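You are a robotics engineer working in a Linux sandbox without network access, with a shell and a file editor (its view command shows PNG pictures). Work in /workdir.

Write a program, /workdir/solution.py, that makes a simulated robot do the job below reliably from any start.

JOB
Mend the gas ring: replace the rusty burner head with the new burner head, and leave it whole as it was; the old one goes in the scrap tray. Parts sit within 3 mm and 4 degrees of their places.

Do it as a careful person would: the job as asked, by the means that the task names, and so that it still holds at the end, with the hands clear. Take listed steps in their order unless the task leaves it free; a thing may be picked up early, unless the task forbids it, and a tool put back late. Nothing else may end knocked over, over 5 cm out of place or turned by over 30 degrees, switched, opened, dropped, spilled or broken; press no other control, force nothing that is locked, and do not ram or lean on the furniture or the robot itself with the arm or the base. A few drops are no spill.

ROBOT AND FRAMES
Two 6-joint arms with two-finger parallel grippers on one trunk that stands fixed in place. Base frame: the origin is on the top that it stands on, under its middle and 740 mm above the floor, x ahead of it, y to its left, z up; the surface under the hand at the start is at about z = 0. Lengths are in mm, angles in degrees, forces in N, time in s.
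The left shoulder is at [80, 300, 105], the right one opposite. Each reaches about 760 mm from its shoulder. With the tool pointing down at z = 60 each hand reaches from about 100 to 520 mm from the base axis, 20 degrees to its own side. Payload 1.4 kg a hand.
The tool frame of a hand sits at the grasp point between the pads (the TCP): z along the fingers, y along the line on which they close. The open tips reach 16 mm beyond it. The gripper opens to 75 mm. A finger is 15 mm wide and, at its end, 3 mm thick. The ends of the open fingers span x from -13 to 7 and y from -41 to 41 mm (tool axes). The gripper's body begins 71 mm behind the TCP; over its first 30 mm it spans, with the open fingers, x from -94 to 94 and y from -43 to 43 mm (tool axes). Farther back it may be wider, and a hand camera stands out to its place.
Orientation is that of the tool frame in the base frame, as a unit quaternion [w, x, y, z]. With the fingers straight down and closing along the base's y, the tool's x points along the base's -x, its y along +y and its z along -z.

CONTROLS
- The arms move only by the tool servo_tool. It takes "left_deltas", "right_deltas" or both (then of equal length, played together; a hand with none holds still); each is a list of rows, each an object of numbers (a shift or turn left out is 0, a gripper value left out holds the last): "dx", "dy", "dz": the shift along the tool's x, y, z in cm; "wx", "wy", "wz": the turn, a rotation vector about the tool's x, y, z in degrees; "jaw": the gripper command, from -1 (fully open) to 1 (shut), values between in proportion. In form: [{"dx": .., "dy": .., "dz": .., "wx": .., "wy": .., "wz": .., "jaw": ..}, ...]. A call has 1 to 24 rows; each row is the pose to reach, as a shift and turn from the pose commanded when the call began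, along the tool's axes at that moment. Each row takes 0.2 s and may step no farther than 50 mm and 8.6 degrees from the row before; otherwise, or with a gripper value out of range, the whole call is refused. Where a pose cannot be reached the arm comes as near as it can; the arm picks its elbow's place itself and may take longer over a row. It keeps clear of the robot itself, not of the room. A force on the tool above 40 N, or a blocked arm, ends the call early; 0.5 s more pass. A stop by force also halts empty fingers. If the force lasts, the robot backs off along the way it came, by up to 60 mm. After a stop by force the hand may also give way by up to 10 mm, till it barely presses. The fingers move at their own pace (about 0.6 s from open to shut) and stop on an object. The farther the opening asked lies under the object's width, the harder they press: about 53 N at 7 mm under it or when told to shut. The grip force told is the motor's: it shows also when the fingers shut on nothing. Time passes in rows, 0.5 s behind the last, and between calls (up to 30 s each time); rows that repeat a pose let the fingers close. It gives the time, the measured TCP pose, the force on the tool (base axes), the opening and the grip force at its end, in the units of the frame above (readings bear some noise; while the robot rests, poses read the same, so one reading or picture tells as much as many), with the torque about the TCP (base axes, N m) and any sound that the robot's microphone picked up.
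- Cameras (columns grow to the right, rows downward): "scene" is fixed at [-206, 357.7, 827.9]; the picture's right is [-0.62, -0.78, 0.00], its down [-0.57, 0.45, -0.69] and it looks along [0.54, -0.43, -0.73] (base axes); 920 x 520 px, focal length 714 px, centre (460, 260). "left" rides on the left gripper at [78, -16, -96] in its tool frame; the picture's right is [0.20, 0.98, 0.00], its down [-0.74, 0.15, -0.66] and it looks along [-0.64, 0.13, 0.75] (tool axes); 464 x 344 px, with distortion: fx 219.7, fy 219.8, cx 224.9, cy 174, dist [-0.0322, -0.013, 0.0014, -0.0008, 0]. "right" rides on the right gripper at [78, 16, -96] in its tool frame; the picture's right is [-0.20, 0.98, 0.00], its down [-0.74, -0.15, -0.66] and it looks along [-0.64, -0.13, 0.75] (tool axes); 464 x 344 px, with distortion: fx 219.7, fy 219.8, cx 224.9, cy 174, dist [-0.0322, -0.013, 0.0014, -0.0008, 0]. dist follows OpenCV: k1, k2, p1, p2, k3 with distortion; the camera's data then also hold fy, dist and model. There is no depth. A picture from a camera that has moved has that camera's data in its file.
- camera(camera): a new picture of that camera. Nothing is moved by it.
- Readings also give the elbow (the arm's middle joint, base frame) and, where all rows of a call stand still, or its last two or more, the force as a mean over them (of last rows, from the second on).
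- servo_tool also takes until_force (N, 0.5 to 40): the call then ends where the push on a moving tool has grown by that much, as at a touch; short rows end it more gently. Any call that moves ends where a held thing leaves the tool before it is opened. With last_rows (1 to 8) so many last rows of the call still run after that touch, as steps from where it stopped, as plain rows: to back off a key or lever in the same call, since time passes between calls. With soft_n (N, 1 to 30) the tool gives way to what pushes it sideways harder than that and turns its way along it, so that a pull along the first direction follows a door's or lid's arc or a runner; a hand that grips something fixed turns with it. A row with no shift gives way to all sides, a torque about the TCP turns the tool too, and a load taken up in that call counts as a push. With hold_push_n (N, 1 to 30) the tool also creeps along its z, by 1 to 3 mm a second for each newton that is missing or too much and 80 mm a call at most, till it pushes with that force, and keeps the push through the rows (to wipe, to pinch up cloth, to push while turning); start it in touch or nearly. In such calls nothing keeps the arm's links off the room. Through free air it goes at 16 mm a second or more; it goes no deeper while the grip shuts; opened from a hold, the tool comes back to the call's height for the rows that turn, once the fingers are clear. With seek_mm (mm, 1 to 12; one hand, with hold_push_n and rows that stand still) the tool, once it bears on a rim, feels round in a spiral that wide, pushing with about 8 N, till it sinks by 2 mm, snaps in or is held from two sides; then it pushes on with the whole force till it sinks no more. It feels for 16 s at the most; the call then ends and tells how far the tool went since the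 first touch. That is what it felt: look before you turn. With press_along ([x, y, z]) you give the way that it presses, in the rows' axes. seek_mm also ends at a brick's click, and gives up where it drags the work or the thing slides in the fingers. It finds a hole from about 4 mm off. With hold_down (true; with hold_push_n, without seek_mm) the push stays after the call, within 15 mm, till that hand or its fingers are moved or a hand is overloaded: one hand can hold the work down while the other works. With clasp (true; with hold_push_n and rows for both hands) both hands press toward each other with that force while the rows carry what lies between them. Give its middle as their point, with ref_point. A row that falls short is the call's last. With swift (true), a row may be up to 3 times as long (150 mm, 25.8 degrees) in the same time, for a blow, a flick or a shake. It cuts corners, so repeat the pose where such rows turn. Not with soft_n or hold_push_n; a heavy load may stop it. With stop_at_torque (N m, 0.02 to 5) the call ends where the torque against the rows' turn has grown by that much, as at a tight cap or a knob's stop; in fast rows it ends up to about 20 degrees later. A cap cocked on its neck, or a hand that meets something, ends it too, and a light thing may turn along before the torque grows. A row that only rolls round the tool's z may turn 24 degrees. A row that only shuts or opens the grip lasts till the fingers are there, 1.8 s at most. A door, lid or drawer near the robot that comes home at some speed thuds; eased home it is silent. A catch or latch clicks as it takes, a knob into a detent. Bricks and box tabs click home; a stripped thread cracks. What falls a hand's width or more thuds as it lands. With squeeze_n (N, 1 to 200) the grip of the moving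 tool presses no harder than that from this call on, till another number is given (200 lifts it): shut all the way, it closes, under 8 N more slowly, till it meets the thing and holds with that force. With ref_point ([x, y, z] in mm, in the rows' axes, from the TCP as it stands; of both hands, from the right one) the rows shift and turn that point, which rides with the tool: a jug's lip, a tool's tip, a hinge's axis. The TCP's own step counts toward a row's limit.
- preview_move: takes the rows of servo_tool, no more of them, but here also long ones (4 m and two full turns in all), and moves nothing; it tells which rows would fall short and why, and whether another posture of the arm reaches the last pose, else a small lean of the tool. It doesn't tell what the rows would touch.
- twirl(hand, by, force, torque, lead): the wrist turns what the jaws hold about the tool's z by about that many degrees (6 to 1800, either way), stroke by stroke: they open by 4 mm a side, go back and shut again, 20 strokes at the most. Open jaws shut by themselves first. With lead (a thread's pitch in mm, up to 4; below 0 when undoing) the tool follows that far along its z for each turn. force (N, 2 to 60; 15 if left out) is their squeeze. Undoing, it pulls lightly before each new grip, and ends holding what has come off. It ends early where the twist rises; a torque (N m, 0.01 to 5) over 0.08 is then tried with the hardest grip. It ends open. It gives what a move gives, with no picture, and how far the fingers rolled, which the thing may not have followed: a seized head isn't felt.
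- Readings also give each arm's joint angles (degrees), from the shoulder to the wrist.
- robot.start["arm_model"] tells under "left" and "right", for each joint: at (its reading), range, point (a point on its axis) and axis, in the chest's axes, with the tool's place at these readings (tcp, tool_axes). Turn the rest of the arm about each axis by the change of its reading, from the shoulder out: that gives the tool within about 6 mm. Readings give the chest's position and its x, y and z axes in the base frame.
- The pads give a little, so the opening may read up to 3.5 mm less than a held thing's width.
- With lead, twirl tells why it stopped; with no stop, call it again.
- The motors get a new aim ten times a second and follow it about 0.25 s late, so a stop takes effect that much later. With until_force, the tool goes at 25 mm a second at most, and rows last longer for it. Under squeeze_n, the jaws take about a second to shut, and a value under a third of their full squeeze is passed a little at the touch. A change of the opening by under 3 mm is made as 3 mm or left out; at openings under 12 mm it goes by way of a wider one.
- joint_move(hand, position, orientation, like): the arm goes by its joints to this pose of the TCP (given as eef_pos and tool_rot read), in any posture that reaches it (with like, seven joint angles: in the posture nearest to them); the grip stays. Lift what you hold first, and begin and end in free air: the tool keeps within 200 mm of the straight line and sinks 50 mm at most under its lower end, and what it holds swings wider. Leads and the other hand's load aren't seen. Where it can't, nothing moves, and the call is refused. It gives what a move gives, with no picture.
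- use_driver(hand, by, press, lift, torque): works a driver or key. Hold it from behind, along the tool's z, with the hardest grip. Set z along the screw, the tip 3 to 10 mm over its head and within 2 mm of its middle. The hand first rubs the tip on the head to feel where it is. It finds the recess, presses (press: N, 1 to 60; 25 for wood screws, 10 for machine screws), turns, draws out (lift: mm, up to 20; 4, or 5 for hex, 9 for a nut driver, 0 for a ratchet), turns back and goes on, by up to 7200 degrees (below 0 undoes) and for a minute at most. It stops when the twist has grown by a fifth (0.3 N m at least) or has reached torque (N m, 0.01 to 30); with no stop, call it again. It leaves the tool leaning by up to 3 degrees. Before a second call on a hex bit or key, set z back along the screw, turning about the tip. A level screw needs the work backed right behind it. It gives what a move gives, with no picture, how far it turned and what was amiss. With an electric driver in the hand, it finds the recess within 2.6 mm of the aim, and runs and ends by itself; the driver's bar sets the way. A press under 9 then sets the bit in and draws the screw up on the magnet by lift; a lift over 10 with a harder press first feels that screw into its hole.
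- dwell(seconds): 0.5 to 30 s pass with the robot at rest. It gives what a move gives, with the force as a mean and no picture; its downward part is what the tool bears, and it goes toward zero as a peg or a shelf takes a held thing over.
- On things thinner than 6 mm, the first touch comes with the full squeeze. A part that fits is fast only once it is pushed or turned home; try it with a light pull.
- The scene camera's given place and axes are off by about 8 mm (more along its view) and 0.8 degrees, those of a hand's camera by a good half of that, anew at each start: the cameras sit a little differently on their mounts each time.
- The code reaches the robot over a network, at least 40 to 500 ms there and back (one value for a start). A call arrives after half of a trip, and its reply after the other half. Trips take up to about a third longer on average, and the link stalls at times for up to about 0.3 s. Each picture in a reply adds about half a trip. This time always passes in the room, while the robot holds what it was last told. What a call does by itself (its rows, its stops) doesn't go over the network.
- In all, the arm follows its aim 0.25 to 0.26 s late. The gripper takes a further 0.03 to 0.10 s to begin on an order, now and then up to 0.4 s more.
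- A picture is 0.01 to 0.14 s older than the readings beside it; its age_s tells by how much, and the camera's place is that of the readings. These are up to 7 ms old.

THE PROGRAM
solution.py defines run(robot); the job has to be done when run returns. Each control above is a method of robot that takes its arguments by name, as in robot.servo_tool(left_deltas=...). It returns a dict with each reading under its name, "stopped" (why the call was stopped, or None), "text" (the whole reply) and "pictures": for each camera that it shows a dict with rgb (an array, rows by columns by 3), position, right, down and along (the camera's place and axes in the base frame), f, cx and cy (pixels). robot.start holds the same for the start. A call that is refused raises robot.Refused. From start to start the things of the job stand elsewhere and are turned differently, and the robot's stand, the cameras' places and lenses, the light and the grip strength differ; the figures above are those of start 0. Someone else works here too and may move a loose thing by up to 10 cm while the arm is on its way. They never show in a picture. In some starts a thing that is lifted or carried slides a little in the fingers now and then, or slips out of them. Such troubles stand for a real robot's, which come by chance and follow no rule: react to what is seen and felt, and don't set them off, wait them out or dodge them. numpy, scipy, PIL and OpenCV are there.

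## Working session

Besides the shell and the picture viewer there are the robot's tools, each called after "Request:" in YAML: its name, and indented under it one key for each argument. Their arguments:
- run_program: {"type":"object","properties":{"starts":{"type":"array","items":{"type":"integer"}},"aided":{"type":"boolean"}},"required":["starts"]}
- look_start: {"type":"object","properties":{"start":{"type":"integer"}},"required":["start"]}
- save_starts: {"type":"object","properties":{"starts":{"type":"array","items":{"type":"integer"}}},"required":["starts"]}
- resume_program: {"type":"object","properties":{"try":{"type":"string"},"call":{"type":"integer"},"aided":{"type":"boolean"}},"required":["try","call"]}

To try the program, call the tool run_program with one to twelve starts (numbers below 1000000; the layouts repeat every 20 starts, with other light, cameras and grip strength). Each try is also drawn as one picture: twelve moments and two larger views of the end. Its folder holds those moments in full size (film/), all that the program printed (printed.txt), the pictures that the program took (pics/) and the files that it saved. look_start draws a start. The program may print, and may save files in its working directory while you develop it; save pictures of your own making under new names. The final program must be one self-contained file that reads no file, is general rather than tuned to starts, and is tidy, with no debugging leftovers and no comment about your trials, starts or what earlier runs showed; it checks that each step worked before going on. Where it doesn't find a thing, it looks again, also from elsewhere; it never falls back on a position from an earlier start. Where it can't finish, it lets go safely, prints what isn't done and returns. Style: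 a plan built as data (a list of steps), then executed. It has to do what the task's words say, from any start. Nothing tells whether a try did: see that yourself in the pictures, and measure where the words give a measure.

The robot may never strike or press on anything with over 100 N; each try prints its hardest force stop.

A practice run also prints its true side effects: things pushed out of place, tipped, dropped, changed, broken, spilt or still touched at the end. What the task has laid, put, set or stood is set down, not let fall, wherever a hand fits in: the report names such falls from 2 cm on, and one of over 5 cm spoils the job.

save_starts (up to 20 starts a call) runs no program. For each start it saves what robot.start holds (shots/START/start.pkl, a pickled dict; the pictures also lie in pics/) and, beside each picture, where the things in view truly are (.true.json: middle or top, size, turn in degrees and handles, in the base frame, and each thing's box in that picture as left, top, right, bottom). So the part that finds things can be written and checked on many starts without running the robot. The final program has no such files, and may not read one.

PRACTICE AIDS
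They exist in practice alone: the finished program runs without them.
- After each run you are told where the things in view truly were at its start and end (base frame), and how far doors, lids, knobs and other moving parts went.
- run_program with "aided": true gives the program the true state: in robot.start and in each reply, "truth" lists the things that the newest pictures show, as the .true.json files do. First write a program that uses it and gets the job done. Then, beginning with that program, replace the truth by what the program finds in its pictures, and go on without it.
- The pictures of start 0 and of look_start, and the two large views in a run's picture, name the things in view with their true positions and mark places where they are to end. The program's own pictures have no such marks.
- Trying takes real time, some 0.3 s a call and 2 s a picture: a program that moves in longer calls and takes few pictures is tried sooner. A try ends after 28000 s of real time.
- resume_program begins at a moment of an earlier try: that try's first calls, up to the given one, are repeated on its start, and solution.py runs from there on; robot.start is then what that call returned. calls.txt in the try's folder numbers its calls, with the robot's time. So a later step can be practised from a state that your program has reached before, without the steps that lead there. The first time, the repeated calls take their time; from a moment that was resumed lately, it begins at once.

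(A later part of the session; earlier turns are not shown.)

```bash
cd /workdir && cat src/a_geometry.py src/b_shapes.py src/c_parts.py
```

```text
from collections import Counter, namedtuple
from contextlib import suppress
from dataclasses import dataclass
from functools import cache
from itertools import islice, product, takewhile

import cv2
import numpy as np
from scipy.spatial.transform import Rotation

# ---------------------------------------------------------------- geometry

UP = np.array([0.0, 0.0, 1.0])


def frame(position=(0, 0, 0), rotation=None):
    pose = np.eye(4)
    pose[:3, 3] = position
    if rotation is not None:
        pose[:3, :3] = rotation
    return pose


def turn(vector):
    """Rotation matrix of a rotation vector in degrees."""
    return Rotation.from_rotvec(vector, degrees=True).as_matrix()


def turn_of(rotation):
    return Rotation.from_matrix(rotation).as_rotvec(degrees=True)


def upright(position, yaw=0.0):
    return frame(position, turn(UP * yaw))


def inverse(pose):
    return frame(-pose[:3, :3].T @ pose[:3, 3], pose[:3, :3].T)


def apply(pose, points):
    return np.asarray(points, float) @ pose[:3, :3].T + pose[:3, 3]


def nudge(step):
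    """Pose of a six-vector: shift in mm, then turn in degrees."""
    return frame(step[:3], turn(step[3:]))


def nudge_of(pose):
    return np.r_[pose[:3, 3], turn_of(pose[:3, :3])]


def shifted(pose, shift):
    return frame(pose[:3, 3] + shift, pose[:3, :3])


def unit(vectors):
    vectors = np.asarray(vectors, float)
    return vectors / np.maximum(np.linalg.norm(vectors, axis=-1, keepdims=True), 1e-9)


def heading(vector):
    return float(np.degrees(np.arctan2(vector[1], vector[0])))


def toward(angle):
    return np.array([np.cos(np.radians(angle)), np.sin(np.radians(angle)), 0.0])


def wrap(angle, period=360.0):
    return (angle + period / 2) % period - period / 2


def tilt_of(pose):
    return float(np.degrees(np.arccos(np.clip(pose[2, 2], -1, 1))))


def apart(a, b):
    """Horizontal distance of two points."""
    return float(np.hypot(a[0] - b[0], a[1] - b[1]))


def grid(xs, ys, z=0.0):
    x, y = np.meshgrid(xs, ys, indexing="ij")
    return np.c_[x.ravel(), y.ravel(), np.full(x.size, z)]


def circle(radius, count, z=0.0):
    angle = np.arange(count) * 2 * np.pi / count
    return np.c_[radius * np.cos(angle), radius * np.sin(angle), np.full(count, z)]


# ---------------------------------------------------------------- shapes

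# Colour channels as weights of red, green and blue; the last three are blind to the tan of a table.
BRIGHTNESS, WARMTH, GOLDNESS, REDNESS, BLUENESS = range(5)
CHANNELS = np.array([[1 / 3, 1 / 3, 1 / 3], [1, 1, -2], [0.44, 0.48, -1.23], [1.32, -1.44, 0], [-0.8, 0, 0.8]], np.float32)
# How an edge shows: (channel, sign of the step going outward; 0 for either sign).
DARK, PALE, ANY = (BRIGHTNESS, 1), (BRIGHTNESS, -1), (BRIGHTNESS, 0)
GREY, BRASS, RUST, BLUE = (WARMTH, 1), (GOLDNESS, -1), (REDNESS, -1), (BLUENESS, -1)
EDGE = np.dtype([("point", float, 3), ("tangent", float, 3), ("faces", float, (2, 3)),
                 ("channel", int), ("sign", int), ("outline", bool)])


class Shape:
    """A rigid thing: sample points on its edges, and the solids that hide what lies behind."""

    def __init__(self):
        self.edges, self.corners = np.zeros(0, EDGE), np.zeros((0, 3))
        self.lathes, self.blocks = [], []

    def _edge(self, points, tangents, faces, look, outline):
        edges = np.zeros(len(points), EDGE)
        edges["point"], edges["tangent"], edges["outline"] = points, tangents, outline
        edges["faces"][:, 0], edges["faces"][:, 1] = faces
        edges["channel"], edges["sign"] = look
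        self.edges = np.concatenate([self.edges, edges])

    def lathe(self, profile, outlines, creases=(), dark=False):
        """Add a solid of revolution; its (r, z) corners run counter-clockwise.

        Outlines count only where they bound the solid in the picture, creases only inside it.
        """
        profile = np.array(profile, float)
        low, high, reach = profile[:, 1].min(), profile[:, 1].max(), profile[:, 0].max()
        inside = np.zeros((int(4 * (high - low)) + 2, int(4 * reach) + 3), np.uint8)
        cv2.fillPoly(inside, [np.round(4 * (profile - [0, low])).astype(np.int32)], 1)
        self.lathes.append((inside.astype(bool), low, high, reach, dark))
        self.corners = np.vstack([self.corners, *(circle(radius, 24, height) for radius, height in profile)])
        sides = unit(np.roll(profile, -1, 0) - profile)
        for outline, looks in ((True, outlines), (False, dict.fromkeys(creases, ANY))):
            for index, look in looks.items():
                radius, height = profile[index]
                radial = circle(1, 40 if radius < 15 else 64 if radius < 30 else 96 if radius < 60 else 144)
                faces = [radial * dz - UP * dr for dr, dz in (sides[index - 1], sides[index])]
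                self._edge(radial * radius + UP * height, np.cross(UP, radial), faces, look, outline)
        return self

    def block(self, first, second, look=None, counts=(0, 0, 0), trim=0.0):
        """Add the convex solid between two quadrilaterals.

        counts: samples on each side of the first, of the second, and between them; trim: rounded corners.
        """
        corners = np.array([*first, *second], float)
        self.corners = np.vstack([self.corners, corners])
        quads = [(0, 1, 2, 3), (4, 5, 6, 7)] + [(i, (i + 1) % 4, (i + 1) % 4 + 4, i + 4) for i in range(4)]
        middles = np.array([corners[list(q)].mean(0) for q in quads])
        normals = unit([np.cross(corners[c] - corners[a], corners[d] - corners[b]) for a, b, c, d in quads])
        normals *= np.sign(np.sum(normals * (middles - corners.mean(0)), 1))[:, None]
        self.blocks.append((normals, np.sum(normals * middles, 1), look == DARK))
        for i in range(4):
            j = (i + 1) % 4
            lines = ((i, j, 0, i + 2), (i + 4, j + 4, 1, i + 2), (i, i + 4, i + 2, (i - 1) % 4 + 2))
            for count, (a, b, *faces) in zip(counts, lines):
                if count:
                    along = unit(corners[b] - corners[a])
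                    points = np.linspace(corners[a] + trim * along, corners[b] - trim * along, 2 * count + 1)[1::2]
                    self._edge(points, along, normals[faces], look, True)
        return self

    def meets(self, starts, rays):
        """How far rays go till they meet the thing: its other solids (first row) and its dark ones (second row)."""
        first = np.full((2, len(starts)), np.inf)
        for normals, offsets, dark in self.blocks:
            room, rate = offsets - starts @ normals.T, rays @ normals.T
            when = room / np.where(np.abs(rate) < 1e-9, 1e-9, rate)
            enter = np.where(rate < 0, when, 0).max(1).clip(0)
            enter[enter >= np.where(rate >= 0, when, np.inf).min(1)] = np.inf
            first[int(dark)] = np.minimum(first[int(dark)], enter)
        for inside, low, high, reach, dark in self.lathes:
            rise = np.where(np.abs(rays[:, 2]) < 1e-3, 1e-3, rays[:, 2])
            ends = np.sort((np.array([low, high]) - starts[:, 2:]) / rise[:, None], 1)
            level = np.maximum(np.linalg.norm(rays[:, :2], axis=1, keepdims=True), 1e-3)
            nearest = -np.sum(starts[:, :2] * rays[:, :2], 1, keepdims=True) / level ** 2
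            ends = np.clip(ends, nearest - reach / level, nearest + reach / level).clip(0)
            steps = ends[:, :1] + (ends[:, 1:] - ends[:, :1]) * np.linspace(0.01, 0.99, 30)
            path = starts[:, None] + steps[..., None] * rays[:, None]
            row = np.round(4 * (path[..., 2] - low)).astype(int).clip(0, inside.shape[0] - 1)
            column = np.round(4 * np.hypot(path[..., 0], path[..., 1])).astype(int).clip(0, inside.shape[1] - 1)
            met = inside[row, column] & (ends[:, 1:] > ends[:, :1])
            first[int(dark)] = np.minimum(first[int(dark)], np.where(met, steps, np.inf).min(1))
        return first


def rectangle(x0, x1, y0, y1, z):
    return np.array([[x0, y0, z], [x1, y0, z], [x1, y1, z], [x0, y1, z]], float)


def joined(members):
    """One shape out of (shape, height) pairs on a common axis."""
    whole = Shape()
    for shape, height in members:
        edges = shape.edges.copy()
        edges["point"] += UP * height
        whole.edges = np.concatenate([whole.edges, edges])
        whole.blocks += [(normals, offsets + normals[:, 2] * height, dark) for normals, offsets, dark in shape.blocks]
        whole.lathes += [(inside, low + height, high + height, *rest) for inside, low, high, *rest in shape.lathes]
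    return whole


# ---------------------------------------------------------------- how the things are made
# Each has its origin on its axis, at the height of its underside.

def make_support():
    shape = Shape().lathe([(80, 0), (90, 0), (90, 7), (80, 7)], {1: DARK, 2: DARK}, dark=True)
    for angle in (45, 135, 225, 315):
        spin = turn(UP * angle).T
        inner, outer = ([(r, -2.2, 49), (r, 2.2, 49), (r, 2.2, 62), (r, -2.2, 62)] @ spin for r in (31.4, 94.9))
        shape.block(inner, outer, DARK, (3, 3, 18))
        foot, top = (rectangle(83.8, 94.9, -2.2, 2.2, z) @ spin for z in (7, 49))
        shape.block(foot, top, DARK, (0, 0, 12))
    return shape


def make_stove():
    shape = Shape().block(*(rectangle(-120, 120, -109.6, 109.6, z) for z in (6, 57.3)), PALE, (0, 40, 0), 8)
    drip_tray = [(0, 58), (100, 58), (100, 62), (79, 62), (77, 70), (75.6, 70), (72.8, 62), (0, 62)]
    shape.lathe(drip_tray, {1: ANY, 2: ANY}, (5, 6))
    return shape.lathe([(8.9, 62), (11.5, 62), (11.5, 78), (8.9, 78)], {3: ANY}, (3,))


def make_head(look):
    profile = [(12.8, 0), (26, 0), (26, 21), (36, 21), (36, 24), (24, 24), (24, 31), (22, 33), (14.4, 33), (12.8, 31.4)]
    return Shape().lathe(profile, {0: ANY, 1: look, 3: look, 4: look, 9: ANY}, (0, 1, 2, 6, 7, 9), dark=True)


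def make_ring():
    profile = [(26.2, 0), (40, 0), (40, 8), (37.1, 15), (25, 15)]
    return Shape().lathe(profile, dict.fromkeys(range(5), BRASS), (0, 1, 4), dark=True)


def make_cap():
    profile = [(0, 0), (10.4, 0), (11.9, 1.7), (11.9, 7), (19, 7), (19, 18.4), (0, 22)]
    return Shape().lathe(profile, {1: DARK, 4: DARK, 5: DARK}, (2, 3, 4, 5), dark=True)


def make_tray():
    shape = Shape().block(*(rectangle(-65, 65, -65, 65, z) for z in (0, 32)), BLUE, (36, 24, 0), 12)
    points = shape.edges["point"]
    shape.edges = shape.edges[(points[:, 2] > 0) | (np.abs(points[:, :2]).min(1) > 36)]    # not where a label may be
    return shape


def make_leaflet():
    """A board that leans back along +y, with its origin in the middle of its foot."""
    front = np.array([[-210, 0, 0], [210, 0, 0], [210, 150, 265], [-210, 150, 265]], float)
    return Shape().block(front, front + [0, 3, -1], PALE, (40, 40, 0))


def make_fingers(gap):
    """The fingertips as the hand's camera sees them, in the tool's frame."""
    def section(side, z, thickness, back_z):
        front, back = (side * (gap / 2 - 0.28 + 0.048 * (16 - v)) for v in (z, back_z))
        x, out = -3.8 - 0.887 * (16 - back_z), side * thickness
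        return [(x, back, back_z), (6, front, z), (6, front + out, z), (x, back + out, back_z)]

    shape = Shape()
    for side in (-1, 1):
        knee = section(side, -10.7, 6.58, -10.7)
        shape.block(section(side, 16, 3.04, 14.5), knee, DARK, (3, 0, 10))
        shape.block(knee, section(side, -28.8, 13.2, -28.8), DARK, (0, 0, 18))
    return shape


def finger_sections(gap, side):
    """Cross-sections of a hull round one finger, from its tip to its root."""
    inner = side * (gap / 2 - 1.2)
    return [rectangle(-5 - 0.887 * (16 - z), 7, inner, inner + side * thickness, z)
            for z, thickness in ((17, 5), (-10, 10), (-66, 30))]


def make_hand(gap):
    """A hull round the fingers and the gripper's body, for what they hide."""
    shape = Shape().block(rectangle(-60, 22, -90, 90, -62), rectangle(-60, 22, -90, 90, -100))
    for side in (-1, 1):
        tip, knee, root = finger_sections(gap, side)
        shape.block(tip, knee).block(knee, root)
    return shape
```

```bash
cd /workdir && cat src/d_fit.py
```

```text
# ---------------------------------------------------------------- fitting shapes to pictures

class Picture:
    """A camera's picture with its lens model and its colour channels."""

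    def __init__(self, data):
        self.rgb = np.asarray(data["rgb"], np.float32)
        self.size = np.array(self.rgb.shape[1::-1])
        self.focal = np.array([data["f"], data.get("fy", data["f"])])
        self.centre = np.array([data["cx"], data["cy"]]) - 0.5
        self.lens = np.array(data.get("dist", np.zeros(5)), float)
        axes = np.column_stack([data["right"], data["down"], data["along"]])
        self.told = frame(data["position"], Rotation.from_matrix(axes).as_matrix())
        self.channels = self.rgb @ CHANNELS.T
        self.channels[..., 1:] = cv2.GaussianBlur(self.channels[..., 1:], (0, 0), 0.6)
        self.channels[..., BLUENESS] = self.channels[..., BLUENESS].clip(0)
        self._slopes = {}

    def project(self, points):
        depth = np.maximum(points[..., 2], 1.0)
        x, y = points[..., 0] / depth, points[..., 1] / depth
        k1, k2, p1, p2, k3 = self.lens
        r2 = np.minimum(x * x + y * y, 2.5)
        gain = 1 + r2 * (k1 + r2 * (k2 + r2 * k3))
        bent = [x * gain + 2 * p1 * x * y + p2 * (r2 + 2 * x * x), y * gain + 2 * p2 * x * y + p1 * (r2 + 2 * y * y)]
        return np.stack(bent, -1) * self.focal + self.centre

    def rays(self, pixels):
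        pixels = np.asarray(pixels, float)
        rays = np.concatenate([(pixels - self.centre) / self.focal, np.ones_like(pixels[..., :1])], -1)
        for _ in range(5):
            rays[..., :2] += (pixels - self.project(rays)) / self.focal
        return unit(rays)

    def contains(self, pixels, margin=0):
        return np.all((pixels >= margin) & (pixels <= self.size - 1 - margin), -1)

    def sample(self, image, pixels):
        pixels = pixels.astype(np.float32)
        return cv2.remap(image, pixels[..., 0], pixels[..., 1], cv2.INTER_LINEAR, borderMode=cv2.BORDER_REPLICATE)

    def coloured(self, colour):
        """Which pixels have a colour, given as ranges of relative brightness, red over green and blue over green."""
        red, green, blue = np.moveaxis(cv2.GaussianBlur(self.rgb, (0, 0), 1) + 4, 2, 0)
        brightness = (red + green + blue) / 3
        measures = brightness / np.percentile(brightness, 75).clip(90, 165), red / green, blue / green
        return np.all([(low < measure) & (measure < high) for measure, (low, high) in zip(measures, colour)], 0)

    def cover(self, solids):
        """For each pixel, how far off it meets the solids: as in Shape.meets."""
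        columns, rows = (np.arange(1, size, 3) for size in self.size)
        rays = self.rays(np.stack(np.meshgrid(columns, rows), -1).reshape(-1, 2))
        first = cast(solids, 0 * rays, rays).reshape(2, len(rows), len(columns))
        return first[:, np.minimum(np.arange(self.size[1]) // 3, len(rows) - 1)[:, None],
                     np.minimum(np.arange(self.size[0]) // 3, len(columns) - 1)]

    def slopes(self, blur):
        """Gradients of the channels at about that scale, as shares of the brightness."""
        blur = 1.3 * 1.5 ** max(0, round(np.log(blur / 1.3) / np.log(1.5)))
        if blur not in self._slopes:
            soft = cv2.GaussianBlur(self.channels, (0, 0), blur)
            self._slopes[blur] = blur * np.stack(np.gradient(soft, axis=(1, 0)), -1) / (soft[..., :1, None] + 25)
        return self._slopes[blur]


def cast(solids, starts, rays):
    """Shape.meets for several (shape, pose) pairs."""
    first = np.full((2, len(starts)), np.inf)
    for shape, pose in solids:
        first = np.minimum(first, shape.meets(apply(inverse(pose), starts), rays @ pose[:3, :3]))
    return first


def hidden_by(solids, points):
    """Which points lie behind any of the (shape, pose) pairs; all in the camera's frame."""
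    return cast(solids, points, unit(-points)).min(0) < np.linalg.norm(points, axis=1)


def visible_edges(picture, shape, pose, others=()):
    """The edge samples that show; poses are in the camera's frame."""
    edges, eye = shape.edges, inverse(pose)[:3, 3]
    facing = np.sum(edges["faces"] * unit(eye - edges["point"])[:, None], 2)
    seen = apply(pose, edges["point"])
    shown = np.where(edges["outline"], facing.prod(1) < 0, facing.min(1) > 0.2)
    edges = edges[shown & (seen[:, 2] > 20) & picture.contains(picture.project(seen), 3)]
    starts, solids = apply(pose, edges["point"] + 0.6 * unit(edges["faces"].sum(1))), [(shape, pose), *others]
    hidden = hidden_by(solids, starts)
    dark = np.flatnonzero((edges["channel"] == BRIGHTNESS) & (edges["sign"] > 0))
    if len(dark):    # a dark edge does not show before its own thing, and shows either way before another dark one
        behind = starts[dark], unit(starts[dark])
        hidden[dark] |= cast(solids[:1], *behind).argmin(0) == 1
        edges["sign"][dark[cast(others, *behind).argmin(0) == 1]] = 0
    return edges[~hidden]


def edge_pixels(picture, edges, pose):
    """Where edge samples lie in the picture, and their outward normals there."""
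    pixels, ahead, outside = (picture.project(apply(pose, edges["point"] + 0.2 * way))
                              for way in (0, edges["tangent"], edges["faces"].sum(1)))
    normals = unit(ahead - pixels)[:, ::-1] * [1, -1]
    return pixels, normals * np.where(np.sum(normals * (outside - pixels), 1) < 0, -1, 1)[:, None]


def find_steps(picture, edges, pixels, normals, window):
    """Offset (px, along the normal) of the best colour step near each sample, and how clear it is (0 to 1)."""
    offsets = np.arange(-window - 1.5, window + 1.6, 0.5)
    lines = pixels[:, None] + offsets[:, None] * normals[:, None]
    across = (normals[:, ::-1] * [1, -1])[:, None]
    profiles = sum(picture.sample(picture.channels, lines + side * across) for side in (-1, 0, 1)) / 3
    rows, sign = np.arange(len(edges)), edges["sign"][:, None]
    values = profiles[rows, :, edges["channel"]]
    slope = (values[:, 4:] + values[:, 3:-1] - values[:, 1:-3] - values[:, :-4]) / 2
    slope = np.where(sign == 0, np.abs(slope), slope * sign)
    contrast = (slope / (profiles[:, 2:-2, 0] + 25))[:, 1:-1]
    before, here, after = slope[:, :-2], slope[:, 1:-1], slope[:, 2:]
    offsets = offsets[3:-3]
    merit = np.sqrt(contrast.clip(0, 0.5)) * np.exp(-0.5 * (offsets / (0.8 * window)) ** 2)
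    merit *= (here >= before) & (here > after)
    best = merit.argmax(1)
    a, b, c = before[rows, best], here[rows, best], after[rows, best]
    fine = 0.25 * (c - a) / np.maximum(2 * b - a - c, 1e-3)
    clear = np.clip((contrast[rows, best] - 0.035) / 0.09, 0, 1) * (merit[rows, best] > 0)
    return offsets[best] + fine.clip(-0.3, 0.3), clear


@dataclass
class Fit:
    pose: np.ndarray     # of the thing, in the camera's frame
    score: float         # share of the expected edge that is there
    count: int           # number of edge samples in view
    weight: np.ndarray   # information matrix of the pose, in the thing's axes

    def merit(self, par=0.3):
        """Edge samples that are there, beyond a share that counts as chance."""
        return (self.score - par) * self.count

    def holds(self, score):
        """Whether it has that score, on enough edges to pin the thing down."""
        return self.score > score and self.count >= 40 and np.linalg.eigvalsh(self.weight[:2, :2])[0] > 2


def refine(picture, shape, pose, spread, others=(), windows=(5, 4, 3, 2, 2, 1.5), prior=None):
    """Fit a shape's pose; spread is how far (mm, degrees, in its axes) it may lie from the prior."""
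    prior = pose if prior is None else prior
    stiffness = np.diag(1 / np.asarray(spread, float) ** 2)
    probes = [nudge(0.01 * axis) for axis in np.eye(6)]
    for number, window in enumerate(windows):
        if number % 3 == 0:
            edges = visible_edges(picture, shape, pose, others)
            if len(edges) < 12:
                return Fit(pose, 0.0, len(edges), np.zeros((6, 6)))
        pixels, normals = edge_pixels(picture, edges, pose)
        offsets, clear = find_steps(picture, edges, pixels, normals, window)
        slopes = np.column_stack([
            np.sum((picture.project(apply(pose @ probe, edges["point"])) - pixels) * normals, 1) / 0.01
            for probe in probes])
        astray, step = nudge_of(inverse(prior) @ pose), np.zeros(6)
        for scale in (0.6, 0.4, 0.3, 0.3):
            weights = clear / (1 + ((offsets - slopes @ step) / (scale * window)) ** 2) ** 2
            weight = slopes.T @ (slopes * weights[:, None])
            step = np.linalg.solve(weight + stiffness, slopes.T @ (weights * offsets) - stiffness @ astray)
        pose = pose @ nudge(step)
    agree = clear * np.exp(-0.5 * ((offsets - slopes @ step) / 0.7) ** 2)
    return Fit(pose, float(agree.mean()), len(edges), weight)


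def scan(picture, shape, pose, reach, step, others):
    """Shift a shape by up to reach, in its own plane unless that is seen edge on; returns the best two (merit, pose)."""
    edges = visible_edges(picture, shape, pose, others)
    if len(edges) < 20:
        return []
    share, edges = len(edges) ** 0.3, edges[::len(edges) // 130 + 1]
    pixel = np.linalg.norm(apply(pose, edges["point"].mean(0))) / picture.focal[0]
    step = max(step, 1.2 * pixel)
    span = np.arange(-(reach // step), reach // step + 1) * step
    shifts, sight = grid(span, span), unit(inverse(pose)[:3, 3])
    if abs(sight[2]) < 0.35:
        across = unit(np.cross(UP, sight))
        shifts = shifts @ [across, np.cross(sight, across), sight]
    pixels = np.round(picture.project(apply(pose, edges["point"][:, None] + shifts))).astype(int)
    column, row = np.moveaxis(pixels.clip(0, picture.size - 1), 2, 0)
    slopes = picture.slopes(0.6 * step / pixel)[row, column, edges["channel"][:, None]]
    slope, sign = np.sum(slopes * edge_pixels(picture, edges, pose)[1][:, None], -1), edges["sign"][:, None]
    slope = np.where(sign == 0, 0.5 * np.abs(slope), slope * sign)
    merit = (slope.clip(-0.03, 0.07) * picture.contains(pixels)).mean(0) * share
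    best = merit.argmax()
    second = np.where(np.abs(shifts - shifts[best]).max(1) > 3 * step, merit, -1).argmax()
    return [(merit[i], pose @ frame(shifts[i])) for i in (best, second)]


def hunt(picture, shape, poses, reach, spread, others=(), keep=3):
    """Best fit of a shape that lies within reach (mm) of one of these poses."""
    step = np.clip(np.abs(shape.edges["point"][:, :2]).max() / 14, 1, 4.5)
    found = sorted((hit for pose in poses for hit in scan(picture, shape, pose, reach, step, others)),
                   key=lambda hit: -hit[0])
    fits = [refine(picture, shape, pose, spread, others) for _, pose in found[:keep]]
    if not fits:
        return Fit(np.eye(4), 0.0, 0, np.zeros((6, 6)))
    return refine(picture, shape, max(fits, key=Fit.merit).pose, spread, others, (3, 2, 1.5, 1.5))


def seek(picture, camera, shape, period, places, reach, spread, others=(), yaws=None):
    """Best fit of a shape that stands within reach of one of these places, however it is turned."""
    eye = inverse(camera)
    yaws = np.arange(0, min(period, 90) or 1, 22.5) if yaws is None else yaws
    fit = hunt(picture, shape, [eye @ upright(place, yaw) for place in places for yaw in yaws], reach, spread, others, 8)
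    if period and fit.count:
        turned = [fit.pose @ upright(0, yaw) for yaw in np.arange(0, period, 6)]
        fit = hunt(picture, shape, turned, 10, spread, others)
    return fit


def fill(picture, shape, pose, others, coloured):
    """The share of coloured pixels in what shows of a shape."""
    area = picture.cover([(shape, pose)]).min(0) < picture.cover(others).min(0)
    return coloured[area].sum() / max(area.sum(), 100)


def patches(picture, weights, points, radius, count):
    """Indices of the points (camera's frame) round which the pixels weigh most, no two of them close together."""
    total, pixels = cv2.integral(weights.astype(np.float32)), picture.project(points)
    half = 0.85 * radius * picture.focal / np.linalg.norm(points, axis=1, keepdims=True)
    (left, top), (right, bottom) = (np.round(pixels + side * half).astype(int).clip(0, picture.size).T for side in (-1, 1))
    share = (total[bottom, right] - total[top, right] - total[bottom, left] + total[top, left]) / half.prod(1) / 4
    chosen = []
    while len(chosen) < count and share.max(initial=0) > 0.04:
        chosen.append(share.argmax())
        share[np.linalg.norm((points - points[chosen[-1]]), axis=1) < 0.5 * radius + 12] = 0
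    return chosen
```

```bash
cd /workdir && cat src/e_arm.py src/f_bench.py
```

```text
# ---------------------------------------------------------------- the arms

class Failure(Exception):
    """A step did not work."""


def hand_down(yaw, lean=0.0, roll=0.0):
    """Fingers down, facing that way and leaning forward by lean."""
    return Rotation.from_euler("ZYX", [yaw, -lean, roll], degrees=True).as_matrix() @ np.diag([-1.0, 1.0, -1.0])


def hand_angles(pose):
    """The yaw, lean and roll of a hand's pose."""
    return Rotation.from_matrix(pose[:3, :3] @ np.diag([-1.0, 1.0, -1.0])).as_euler("ZYX", degrees=True) * [1, -1, 1]


class Arm:
    """One arm. Its poses are true ones: the readings, corrected by what its camera has seen."""

    def __init__(self, robot, side, readings):
        self.robot, self.side, self.readings = robot, side, readings
        model = robot.start["arm_model"][side]
        chest = np.array(robot.start["chest position"])
        self.used = np.linalg.norm(model["axis"], axis=1) > 0.5
        self.zero, self.limits = np.array(model["at"])[self.used], np.array(model["range"])[self.used]
        self.limits[1, 0] = max(self.limits[1, 0], -33)    # farther back, the elbow may meet the camera's mast
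        self.pivots = np.array(model["point"])[self.used] + chest
        self.axes = unit(np.array(model["axis"])[self.used])
        self.tool = frame(model["tcp"] + chest, Rotation.from_matrix(np.transpose(model["tool_axes"])).as_matrix())
        self.base = self.pivots[0] * [1, 1, 0]
        wrist = self.pivots[5] + self.axes[5] * (self.axes[5] @ (self.pivots[4] - self.pivots[5]))
        self.links = np.linalg.norm(np.diff([*self.pivots[1:4], wrist], axis=0), axis=1)
        self.wrist = apply(inverse(self.tool), wrist)    # where the last two axes meet, in the tool's frame
        self.zero_angles, self.senses = self._angles(self.tool), np.sign(self.axes[range(6), [2, 1, 1, 1, 0, 2]])
        # Six joint offsets, then a nudge of the tool; and their covariance.
        self.error = np.zeros(12)
        self.doubt = np.diag(np.square([1.5, 1.0, 1.0, 2.0, 2.0, 2.0, 2.5, 2.5, 2.5, 1.0, 1.0, 1.0]))
        self.lens = Picture(robot.start["pictures"][side])
        self.mount = inverse(self.told_pose()) @ self.lens.told
        self.load, self.held = None, None    # the part in the fingers, and its pose in the tool's frame

    # -- readings

    def read(self, name):
        return self.readings[f"{self.side}_{name}"]

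    def joints(self):
        return np.array(self.read("joint angles"))[self.used]

    def told_pose(self):
        return frame(self.read("eef_pos"), Rotation.from_quat(np.roll(self.read("tool_rot"), -1)).as_matrix())

    def pose(self, error=None):
        error = self.error if error is None else error
        return self._bent(self.told_pose(), self.joints(), error[:6]) @ nudge(error[6:])

    def bearing(self, point):
        return heading(np.asarray(point)[:2] - self.base[:2])

    def askew(self, pose):
        """How far a hand's pose faces aside from the way that the arm stretches."""
        return wrap(heading(pose[:3, 1]) - 90 - self.bearing(pose[:3, 3]))

    def has_load(self):
        return self.load and abs(self.read("finger_gap") - self.load.width) < min(6, self.load.width / 2)

    # -- kinematics

    def _chain(self, joints):
        """The tool's pose at these joint angles, and its rates (mm and degrees per degree)."""
        link, pivots, axes = np.eye(4), [], []
        for pivot, axis, spin in zip(self.pivots, self.axes, turn(self.axes * (joints - self.zero)[:, None])):
            pivots.append(apply(link, pivot))
            axes.append(link[:3, :3] @ axis)
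            link = link @ frame(pivot - spin @ pivot, spin)
        pose = link @ self.tool
        return pose, np.hstack([np.radians(np.cross(axes, pose[:3, 3] - pivots)), axes]).T

    def _bent(self, pose, joints, offsets):
        change = self._chain(joints)[1] @ offsets
        return frame(pose[:3, 3] + change[:3], turn(change[3:]) @ pose[:3, :3])

    def _angles(self, pose):
        """The angles between the arm's links at a pose; None if it is out of reach."""
        (upper, fore, last), (x, y, z), wrist = self.links, pose[:3, :3].T, apply(pose, self.wrist)
        bearing = self.bearing(wrist)
        ahead, aside = toward(bearing), toward(bearing + 90)
        pitch, swing, roll = np.arctan2(-z @ ahead, -z[2]), np.arcsin(z @ aside), np.arctan2(-x @ aside, y @ aside)
        # In the arm's plane, as complex numbers: up is real, ahead is imaginary.
        span = complex(wrist[2] - self.pivots[1, 2], apart(wrist, self.base) - apart(self.pivots[1], self.base))
        span += last * np.exp(1j * pitch)
        cosine = (abs(span) ** 2 - upper ** 2 - fore ** 2) / (2 * upper * fore)
        if abs(cosine) > 1:
            return None
        elbow = np.arccos(cosine)
        shoulder = np.angle(span / (upper + fore * np.exp(1j * elbow)))
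        return np.array([bearing, *np.degrees([shoulder, elbow, pitch - shoulder - elbow, swing, roll])])

    def _solve(self, goal):
        """Joint angles that give a pose, limits aside; None if it is out of reach."""
        angles = self._angles(goal)
        return None if angles is None else self.zero + self.senses * wrap(angles - self.zero_angles)

    def _to_told(self, goal):
        goal = goal @ inverse(nudge(self.error[6:]))
        joints = self._solve(goal)
        return self._bent(goal, self.joints() if joints is None else joints, -self.error[:6])

    def strain(self, goal):
        """How ill a pose suits the arm: near a joint's limit, or stretched out and hard to steer; inf if out of reach."""
        joints = self._solve(goal @ inverse(nudge(self.error[6:])))
        if joints is None:
            return np.inf
        slack = ((joints - self.error[:6] - self.limits.T) * [[1], [-1]]).min()
        return max(0, 12 - slack) / 6 + max(0, 60 - joints[2]) / 6 if slack > 3 and joints[2] > 28 else np.inf

    def within_reach(self, goal):
        """A pose, leant forward or back as far as is needed to reach it with ease."""
        aside = toward(self.bearing(goal[:3, 3]) - 90)
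        for lean in (0, 2, 4, 7, *range(10, 36, 5), *range(-5, -41, -5)):
            leant = frame(goal[:3, 3], turn(aside * lean) @ goal[:3, :3])
            if self.strain(leant) < 4:
                return leant
        return goal

    # -- motion

    def _servo(self, rows):
        try:
            reply = self.robot.servo_tool(**{f"{self.side}_deltas": rows})
        except self.robot.Refused as refusal:
            raise Failure(f"a move of the {self.side} arm was refused: {refusal}") from refusal
        self.readings.update(reply)
        return reply["stopped"]

    def move(self, *goals, pace=26.0):
        """Go through poses in straight lines, pace mm a row."""
        path = [self.told_pose()]
        for goal in map(self._to_told, goals):
            start = path[-1]
            whole = nudge_of(inverse(start) @ goal)
            count = int(max(np.linalg.norm(whole[:3]) / pace, np.linalg.norm(whole[3:]) / 6)) + 1
            path += [start @ nudge(whole * (i + 1) / count) for i in range(count)]
        origin, path = path[0], path[1:]
        while path:
            steps = [nudge_of(inverse(origin) @ pose) / [10, 10, 10, 1, 1, 1] for pose in path[:24]]
            stopped = self._servo([dict(zip(("dx", "dy", "dz", "wx", "wy", "wz"), map(float, s))) for s in steps])
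            if stopped:
                raise Failure(f"the {self.side} arm was stopped: {stopped}")
            origin, path = path[:24][-1], path[24:]

    def settle(self, goal, within=0.6, tries=4):
        """Creep onto a pose against the joints' friction; returns the distance left."""
        for attempt in range(tries + 1):
            miss = nudge_of(inverse(self.pose()) @ goal)
            left = max(np.linalg.norm(miss[:3]), np.linalg.norm(miss[3:]))
            if left <= within or attempt == tries:
                return left
            self.move(goal, pace=8)

    def jaws(self, gap):
        """Ask for an opening; returns the one reached."""
        self._servo([{"jaw": float(np.clip(1 - gap / 37.6, -1, 1))}] * 2)
        reached = self.read("finger_gap")
        return self.jaws(reached - 3) if reached < gap - 4 else reached    # never spread them inside something

    # -- sight

    def snap(self):
        return Picture(self.robot.camera(camera=self.side)["pictures"][self.side])

    def camera(self):
        return self.pose() @ self.mount

    def hand_in_view(self):
        return make_hand(self.read("finger_gap")), inverse(self.mount)

    def calibrate(self, picture):
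        """Find how the camera sits on the hand from the fingers in its picture."""
        fingers = make_fingers(self.read("finger_gap"))
        fit = hunt(picture, fingers, [inverse(self.mount)], 14, [4, 4, 4, 0.3, 0.3, 0.3])
        if fit.score > 0.7:
            self.mount = inverse(fit.pose)
        return fit.score > 0.7

    def learn(self, fit, height):
        """Correct the arm by the fit of a thing that stands upright at a known height; returns its pose."""
        self.doubt[6:, 6:] += np.diag(np.square([0.6, 0.6, 0.6, 0.2, 0.2, 0.2]))
        seen = self.camera() @ fit.pose
        start = np.r_[self.error, seen[:2, 3], heading(seen[:3, 0])]

        def standing(state):
            return upright([*state[12:14], height], state[14])

        def miss(state):
            return nudge_of(inverse(self.pose(state[:12]) @ self.mount @ fit.pose) @ standing(state))

        floor = np.diag(np.square([0.1, 0.1, 0.2, 0.1, 0.1, 0.1]))
        trust = np.linalg.inv(9 * np.linalg.inv(fit.weight + 1e-4 * np.eye(6)) + floor)
        prior = 1e-4 * np.eye(15)
        prior[:12, :12] = np.linalg.inv(self.doubt)
        rates = np.column_stack([(miss(start + 0.01 * axis) - miss(start)) / 0.01 for axis in np.eye(15)])
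        covariance = np.linalg.inv(prior + rates.T @ trust @ rates)
        state = start
        for _ in range(2):
            state = state - covariance @ (rates.T @ trust @ miss(state) + prior @ (state - start))
        self.error, self.doubt = state[:12], covariance[:12, :12]
        return standing(state)



# ---------------------------------------------------------------- what stands where

PAD = np.array([1.0, 0.0, 12.0])    # where the fingertips bear, in the tool's frame
TRAY_FLOOR = 4.0
FOOT = 80.0                         # hands and parts stay this far from the axis of an arm's foot
SIDE = 565.0                        # and this near to the robot's middle plane

# Colours as ranges of relative brightness, red over green and blue over green.
BLACK = (0, 0.52), (0.9, 1.27), (0.66, 1.15)
STEEL = (0.2, 1.02), (0.88, 1.13), (0.82, 1.18)
GOLDEN = (0.14, 1.7), (1.15, 1.6), (0.1, 0.58)
RUSTY = (0.11, 1.2), (1.55, 3), (0.25, 0.75)

# A rounded box on its thing's floor, or only a wall of that shape.
Box = namedtuple("Box", "half_x half_y rounding top x y wall yaw", defaults=(0, 0, np.inf, 0))
# The height on a part down to which the fingertips go, by how it is found.
Tips = namedtuple("Tips", "seated standing fallen upside_down")


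def disc(radius, top, wall=np.inf):
    return Box(radius, radius, radius, top, wall=wall)


@dataclass(eq=False)
class Thing:
    name: str
    shape: Shape
    boxes: list                # its bulk
    period: float = 0.0        # the turn after which it looks the same; 0 if it is round
    pose: np.ndarray = None
    doubt: float = 0.0         # how far off that pose may be
    fallen: bool = False       # neither on its seat nor upright on the table
    lost: bool = False         # somewhere round that pose, if anywhere


class Part(Thing):
    """A part of the burner, and how it is held."""

    def __init__(self, name, shape, colour, seat, entry, tips, width, opening, sites=((0, 0, 0),), leeway=11, period=0):
        self.hull = shape.corners
        self.radius, self.height = np.linalg.norm(self.hull[:, :2], axis=1).max(), self.hull[:, 2].max()
        super().__init__(name, shape, [disc(self.radius, self.height)], period)
        self.colour, self.tips = colour, tips
        self.seat = frame(UP * seat)                # its pose on the gas ring
        self.entry = entry                          # how far it sinks over what locates it there
        self.width, self.opening = width, opening   # of the fingers, shut on it and clear of it
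        self.sites = sites                          # where the fingers take it: (x, y, the way they face)
        self.leeway = leeway                        # how far the hand may well lean on it
        self.turns = period and list(range(0, 360, period))
        self.taken = None                           # the grip with which it was last taken

    def grip(self, site, lean, tips):
        """The tool's pose in the part's frame; a lean round 180 takes it from its underside."""
        cos, sin = toward(lean)[:2]
        height = tips + 4 * cos + 5 * np.copysign(sin, cos)
        return frame([*site[:2], height], hand_down(site[2], lean)) @ frame(-PAD)

    def lying(self, rotation):
        """Its pose when it lies so on a floor, with its middle over the origin."""
        return frame([*(-rotation[:2, 2] * self.height / 2), -(self.hull @ rotation[2]).min()], rotation)

    def attitudes(self):
        """The rotations near which it may have come to lie."""
        tilts = (0, 12, 24) if self.period else (0, 20, 42, 65, 90, 115, 138, 160, 180)
        for tilt in tilts:
            for azimuth in np.linspace(0, 360, max(1, round(12 * toward(tilt)[1] ** 0.5)), endpoint=False):
                for spin in np.arange(0, self.period or 1, 15):
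                    yield turn(toward(azimuth) * tilt) @ turn(UP * spin)

    def middle(self, pose):
        return apply(pose, UP * self.height / 2)


@cache
def hand_points(gap):
    """Points on the underside of the hand and its wrist, in the tool's frame."""
    points = [grid(np.linspace(-94, 10, 6), np.linspace(-62, 62, 6), -69), grid([64, 96], [-30, 0, 30], -80),
              *(grid([-40, 40], [0], z) for z in (-130, -180))]
    for side in (-1, 1):
        tip, knee, root = finger_sections(gap, side)
        points += [*np.linspace(tip, knee, 3), *np.linspace(knee, root, 6)[1:]]
    return np.vstack(points)


class Bench:
    """The things of the job, as far as they have been seen."""

    def __init__(self, bases):
        knobs = [Box(26, 138, 0, 50, x) for x in (-68, 68)]
        self.stove = Thing("gas ring", make_stove(),
                           [Box(122, 112, 6, 58), disc(100, 62), disc(80, 70, 8), disc(12, 78), *knobs], 180)
        self.tray = Thing("scrap tray", make_tray(), [Box(66, 66, 10, 32, wall=8)], 90)
        self.leaflet = Thing("leaflet", make_leaflet(),
                             [Box(212, 97 - 10 * i, 0, min(36 * (i + 1), 265), y=97 + 10 * i) for i in range(8)], 360)
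        heads = [Part(name, make_head(look), colour, seat=62, entry=16, tips=Tips(24.8, 24.8, 24.8, 16), width=48, opening=62)
                 for name, look, colour in (("rusty burner head", RUST, RUSTY), ("new burner head", GREY, STEEL))]
        ring = Part("flame ring", make_ring(), GOLDEN, seat=86, entry=9, tips=Tips(8.5, 6, 4, 11), width=15, opening=28,
                    sites=((0, 32.4, 0), (0, -32.4, 0)), leeway=7)
        cap = Part("burner cap", make_cap(), BLACK, seat=88, entry=7, tips=Tips(13.5, 13.5, 9, 16), width=36.5, opening=50)
        support = Part("pan support", make_support(), BLACK, seat=62, entry=8, tips=Tips(44, 44, 44, 66), width=4.6,
                       opening=26, sites=((-29, -29, 45),), period=90)
        support.boxes = [disc(91, 7, wall=12), Box(96, 4, 0, 62, yaw=45), Box(96, 4, 0, 62, yaw=-45)]
        self.stack = [heads[0], ring, cap, support]    # the parts that sit on the gas ring, from below
        self.parts = [heads[1], *self.stack]
        self.things = {thing.name: thing for thing in (self.leaflet, self.stove, self.tray, *self.parts)}
        self.mast = Thing("mast", None, [disc(50, 50), disc(42, 78), disc(30, 130)], pose=frame())
        self.fixtures = [self.mast, *(Thing("arm's foot", None, [disc(FOOT, 300)], pose=frame(base)) for base in bases),
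                         Thing("sides", None, [Box(1e3, 100, 0, 1e3, y=y) for y in (-SIDE - 100, SIDE + 100)], pose=frame())]
        self.barred = []                               # places on the table that turned out not to be bare

    # -- keeping track

    def shape_of(self, thing):
        if thing is not self.stove:
            return thing.shape
        return joined([(thing.shape, 0)] + [(part.shape, part.seat[2, 3]) for part in self.stack])

    def members(self, thing):
        return [thing, *self.stack] if thing is self.stove else [thing]

    def standing(self, skip=()):
        return [thing for thing in self.things.values() if thing.pose is not None and thing not in skip]

    def note(self, thing, pose, doubt=0.0):
        if thing.pose is not None:
            change = heading(pose[:3, 0]) - heading(thing.pose[:3, 0])
            pose = pose @ upright(0, (wrap(change, thing.period) if thing.period else 0) - change)
        for member in self.members(thing):
            member.pose, member.doubt = pose if member is thing else pose @ member.seat, doubt

    def shift_doubtful(self, shift):
        """Take the offset of the scene camera out of what only that camera has seen."""
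        for thing in self.standing():
            if thing.doubt:
                self.note(thing, shifted(thing.pose, shift), 20)

    def unseat(self, part):
        self.stack = [other for other in self.stack if other is not part]

    def lose(self, part, pose):
        """Note that a part lies somewhere round where it had this pose."""
        self.unseat(part)
        part.pose = upright([*pose[:2, 3], self.floor(pose[None, :3, 3], 0, [part])[0]], heading(pose[:3, 0]))
        part.doubt, part.lost = 40, True

    def judge(self, part, camera, seen):
        """Note a part as a camera has seen it: on its seat, standing on the table, or fallen."""
        self.unseat(part)
        pose = camera @ seen
        miss = inverse(self.target(part, self.stove)) @ pose
        askew = wrap(heading(miss[:3, 0]), part.period) if part.period else 0
        seated = np.abs([np.hypot(*miss[:2, 3]) / 4.5, miss[2, 3] / 4.5, tilt_of(miss) / 4.5, askew / 3]).max() < 1
        standing = tilt_of(pose) < 6 and abs(pose[2, 3]) < 7 and self.room(pose[None, :3, 3], [part])[0] > 0
        part.fallen, part.lost = not (seated or standing), False
        if seated:
            self.stack = sorted([*self.stack, part], key=lambda part: part.seat[2, 3] + part.height)
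            self.note(self.stove, self.stove.pose)
        else:
            pose = self.at_rest(part, pose, camera[:3, 3])
            self.note(part, pose if part.fallen else upright([*pose[:2, 3], 0], heading(pose[:3, 0])))

    def is_at(self, part, place):
        """Whether a part is on the gas ring, in the tray or (None) standing on the table."""
        if place is self.tray:
            middle = apply(inverse(place.pose), part.middle(part.pose))
            return np.abs(middle[:2]).max() < 50 and middle[2] < 42
        return part in self.stack if place else not (part in self.stack or part.fallen)

    def bar(self, pose, radius):
        self.barred.append(Thing("unknown", None, [disc(radius, 0)], pose=pose))

    def target(self, part, place):
        """The pose that a part is to have on the gas ring or in the tray."""
        return place.pose @ (part.seat if place is self.stove else frame(UP * TRAY_FLOOR))

    # -- room

    @staticmethod
    def distances(things, points, hollow=False):
        """For each box of these things: the horizontal distance of the points from it, and its top."""
        flat = points[..., 0] + 1j * points[..., 1]
        spans, tops = [np.full(flat.shape, 1e3)], [0.0]
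        for thing in things:
            for box in thing.boxes:
                local = (flat - complex(*thing.pose[:2, 3])) * complex(*toward(-heading(thing.pose[:3, 0]) - box.yaw)[:2])
                x, y = abs(local.real - box.x) - box.half_x + box.rounding, abs(local.imag - box.y) - box.half_y + box.rounding
                span = np.hypot(x.clip(0), y.clip(0)) + np.maximum(x, y).clip(None, 0) - box.rounding
                spans.append((np.maximum(span, -span - box.wall) if hollow else span) - thing.doubt)
                tops.append(apply(thing.pose, thing.hull)[:, 2].max() if thing.fallen else thing.pose[2, 3] + box.top)
        return np.array(spans), np.reshape(tops, (-1, *[1] * flat.ndim))

    def clearance(self, points, skip):
        """How far a set of points, or each of several, is from the nearest thing."""
        spans, tops = self.distances(self.standing(skip) + self.fixtures, points, hollow=True)
        return np.maximum(spans, points[..., 2] - tops).min((0, -1))

    def lift(self, points, skip, margin=15.0):
        """How far points have to rise to pass over everything."""
        spans, tops = self.distances([*self.standing(skip), self.mast], points)
        spans[0] = 0
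        return float(np.where(spans < margin + 5, tops + margin - points[:, 2], 0).max().clip(0))

    def room(self, points, skip):
        """How far points on the table are from the nearest thing."""
        return self.distances(self.standing(skip) + self.fixtures + self.barred, points)[0].min(0)

    def floor(self, points, within, skip):
        """The height of the highest thing that is within a horizontal distance of the points."""
        spans, tops = self.distances(self.standing(skip), points, hollow=True)
        return np.where(spans < within, tops, 0).max(0)

    def may_rest(self, part, middles, bottoms):
        """Whether a part with its middle and its lowest point there would lie on something, and not inside it."""
        return ((bottoms < self.floor(middles, part.radius, [part]) + 10) & (bottoms > -10)
                & (middles[:, 2] > self.floor(middles, -8, [part]) - 20) & (self.distances(self.fixtures, middles)[0].min(0) > 0))

    def at_rest(self, part, pose, eye):
        """A part's pose as seen from eye, moved along the line of sight onto the floor that it nearly touches."""
        points, sight = apply(pose, part.hull), unit(part.middle(pose) - eye)
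        gap = (points[:, 2] - self.floor(points, -3, [part])).min()
        return shifted(pose, sight * gap / -sight[2]) if abs(gap) < 9 and sight[2] < -0.5 else pose

    def resting_places(self, part):
        """Where the middle of a fallen part may be."""
        points = np.vstack([grid(np.arange(-40, 700, 10), np.arange(-600, 601, 10), floor + part.height / 2)
                            for floor in (0, 60, 90)])
        return points[self.may_rest(part, points, points[:, 2] - part.height / 2)]
```

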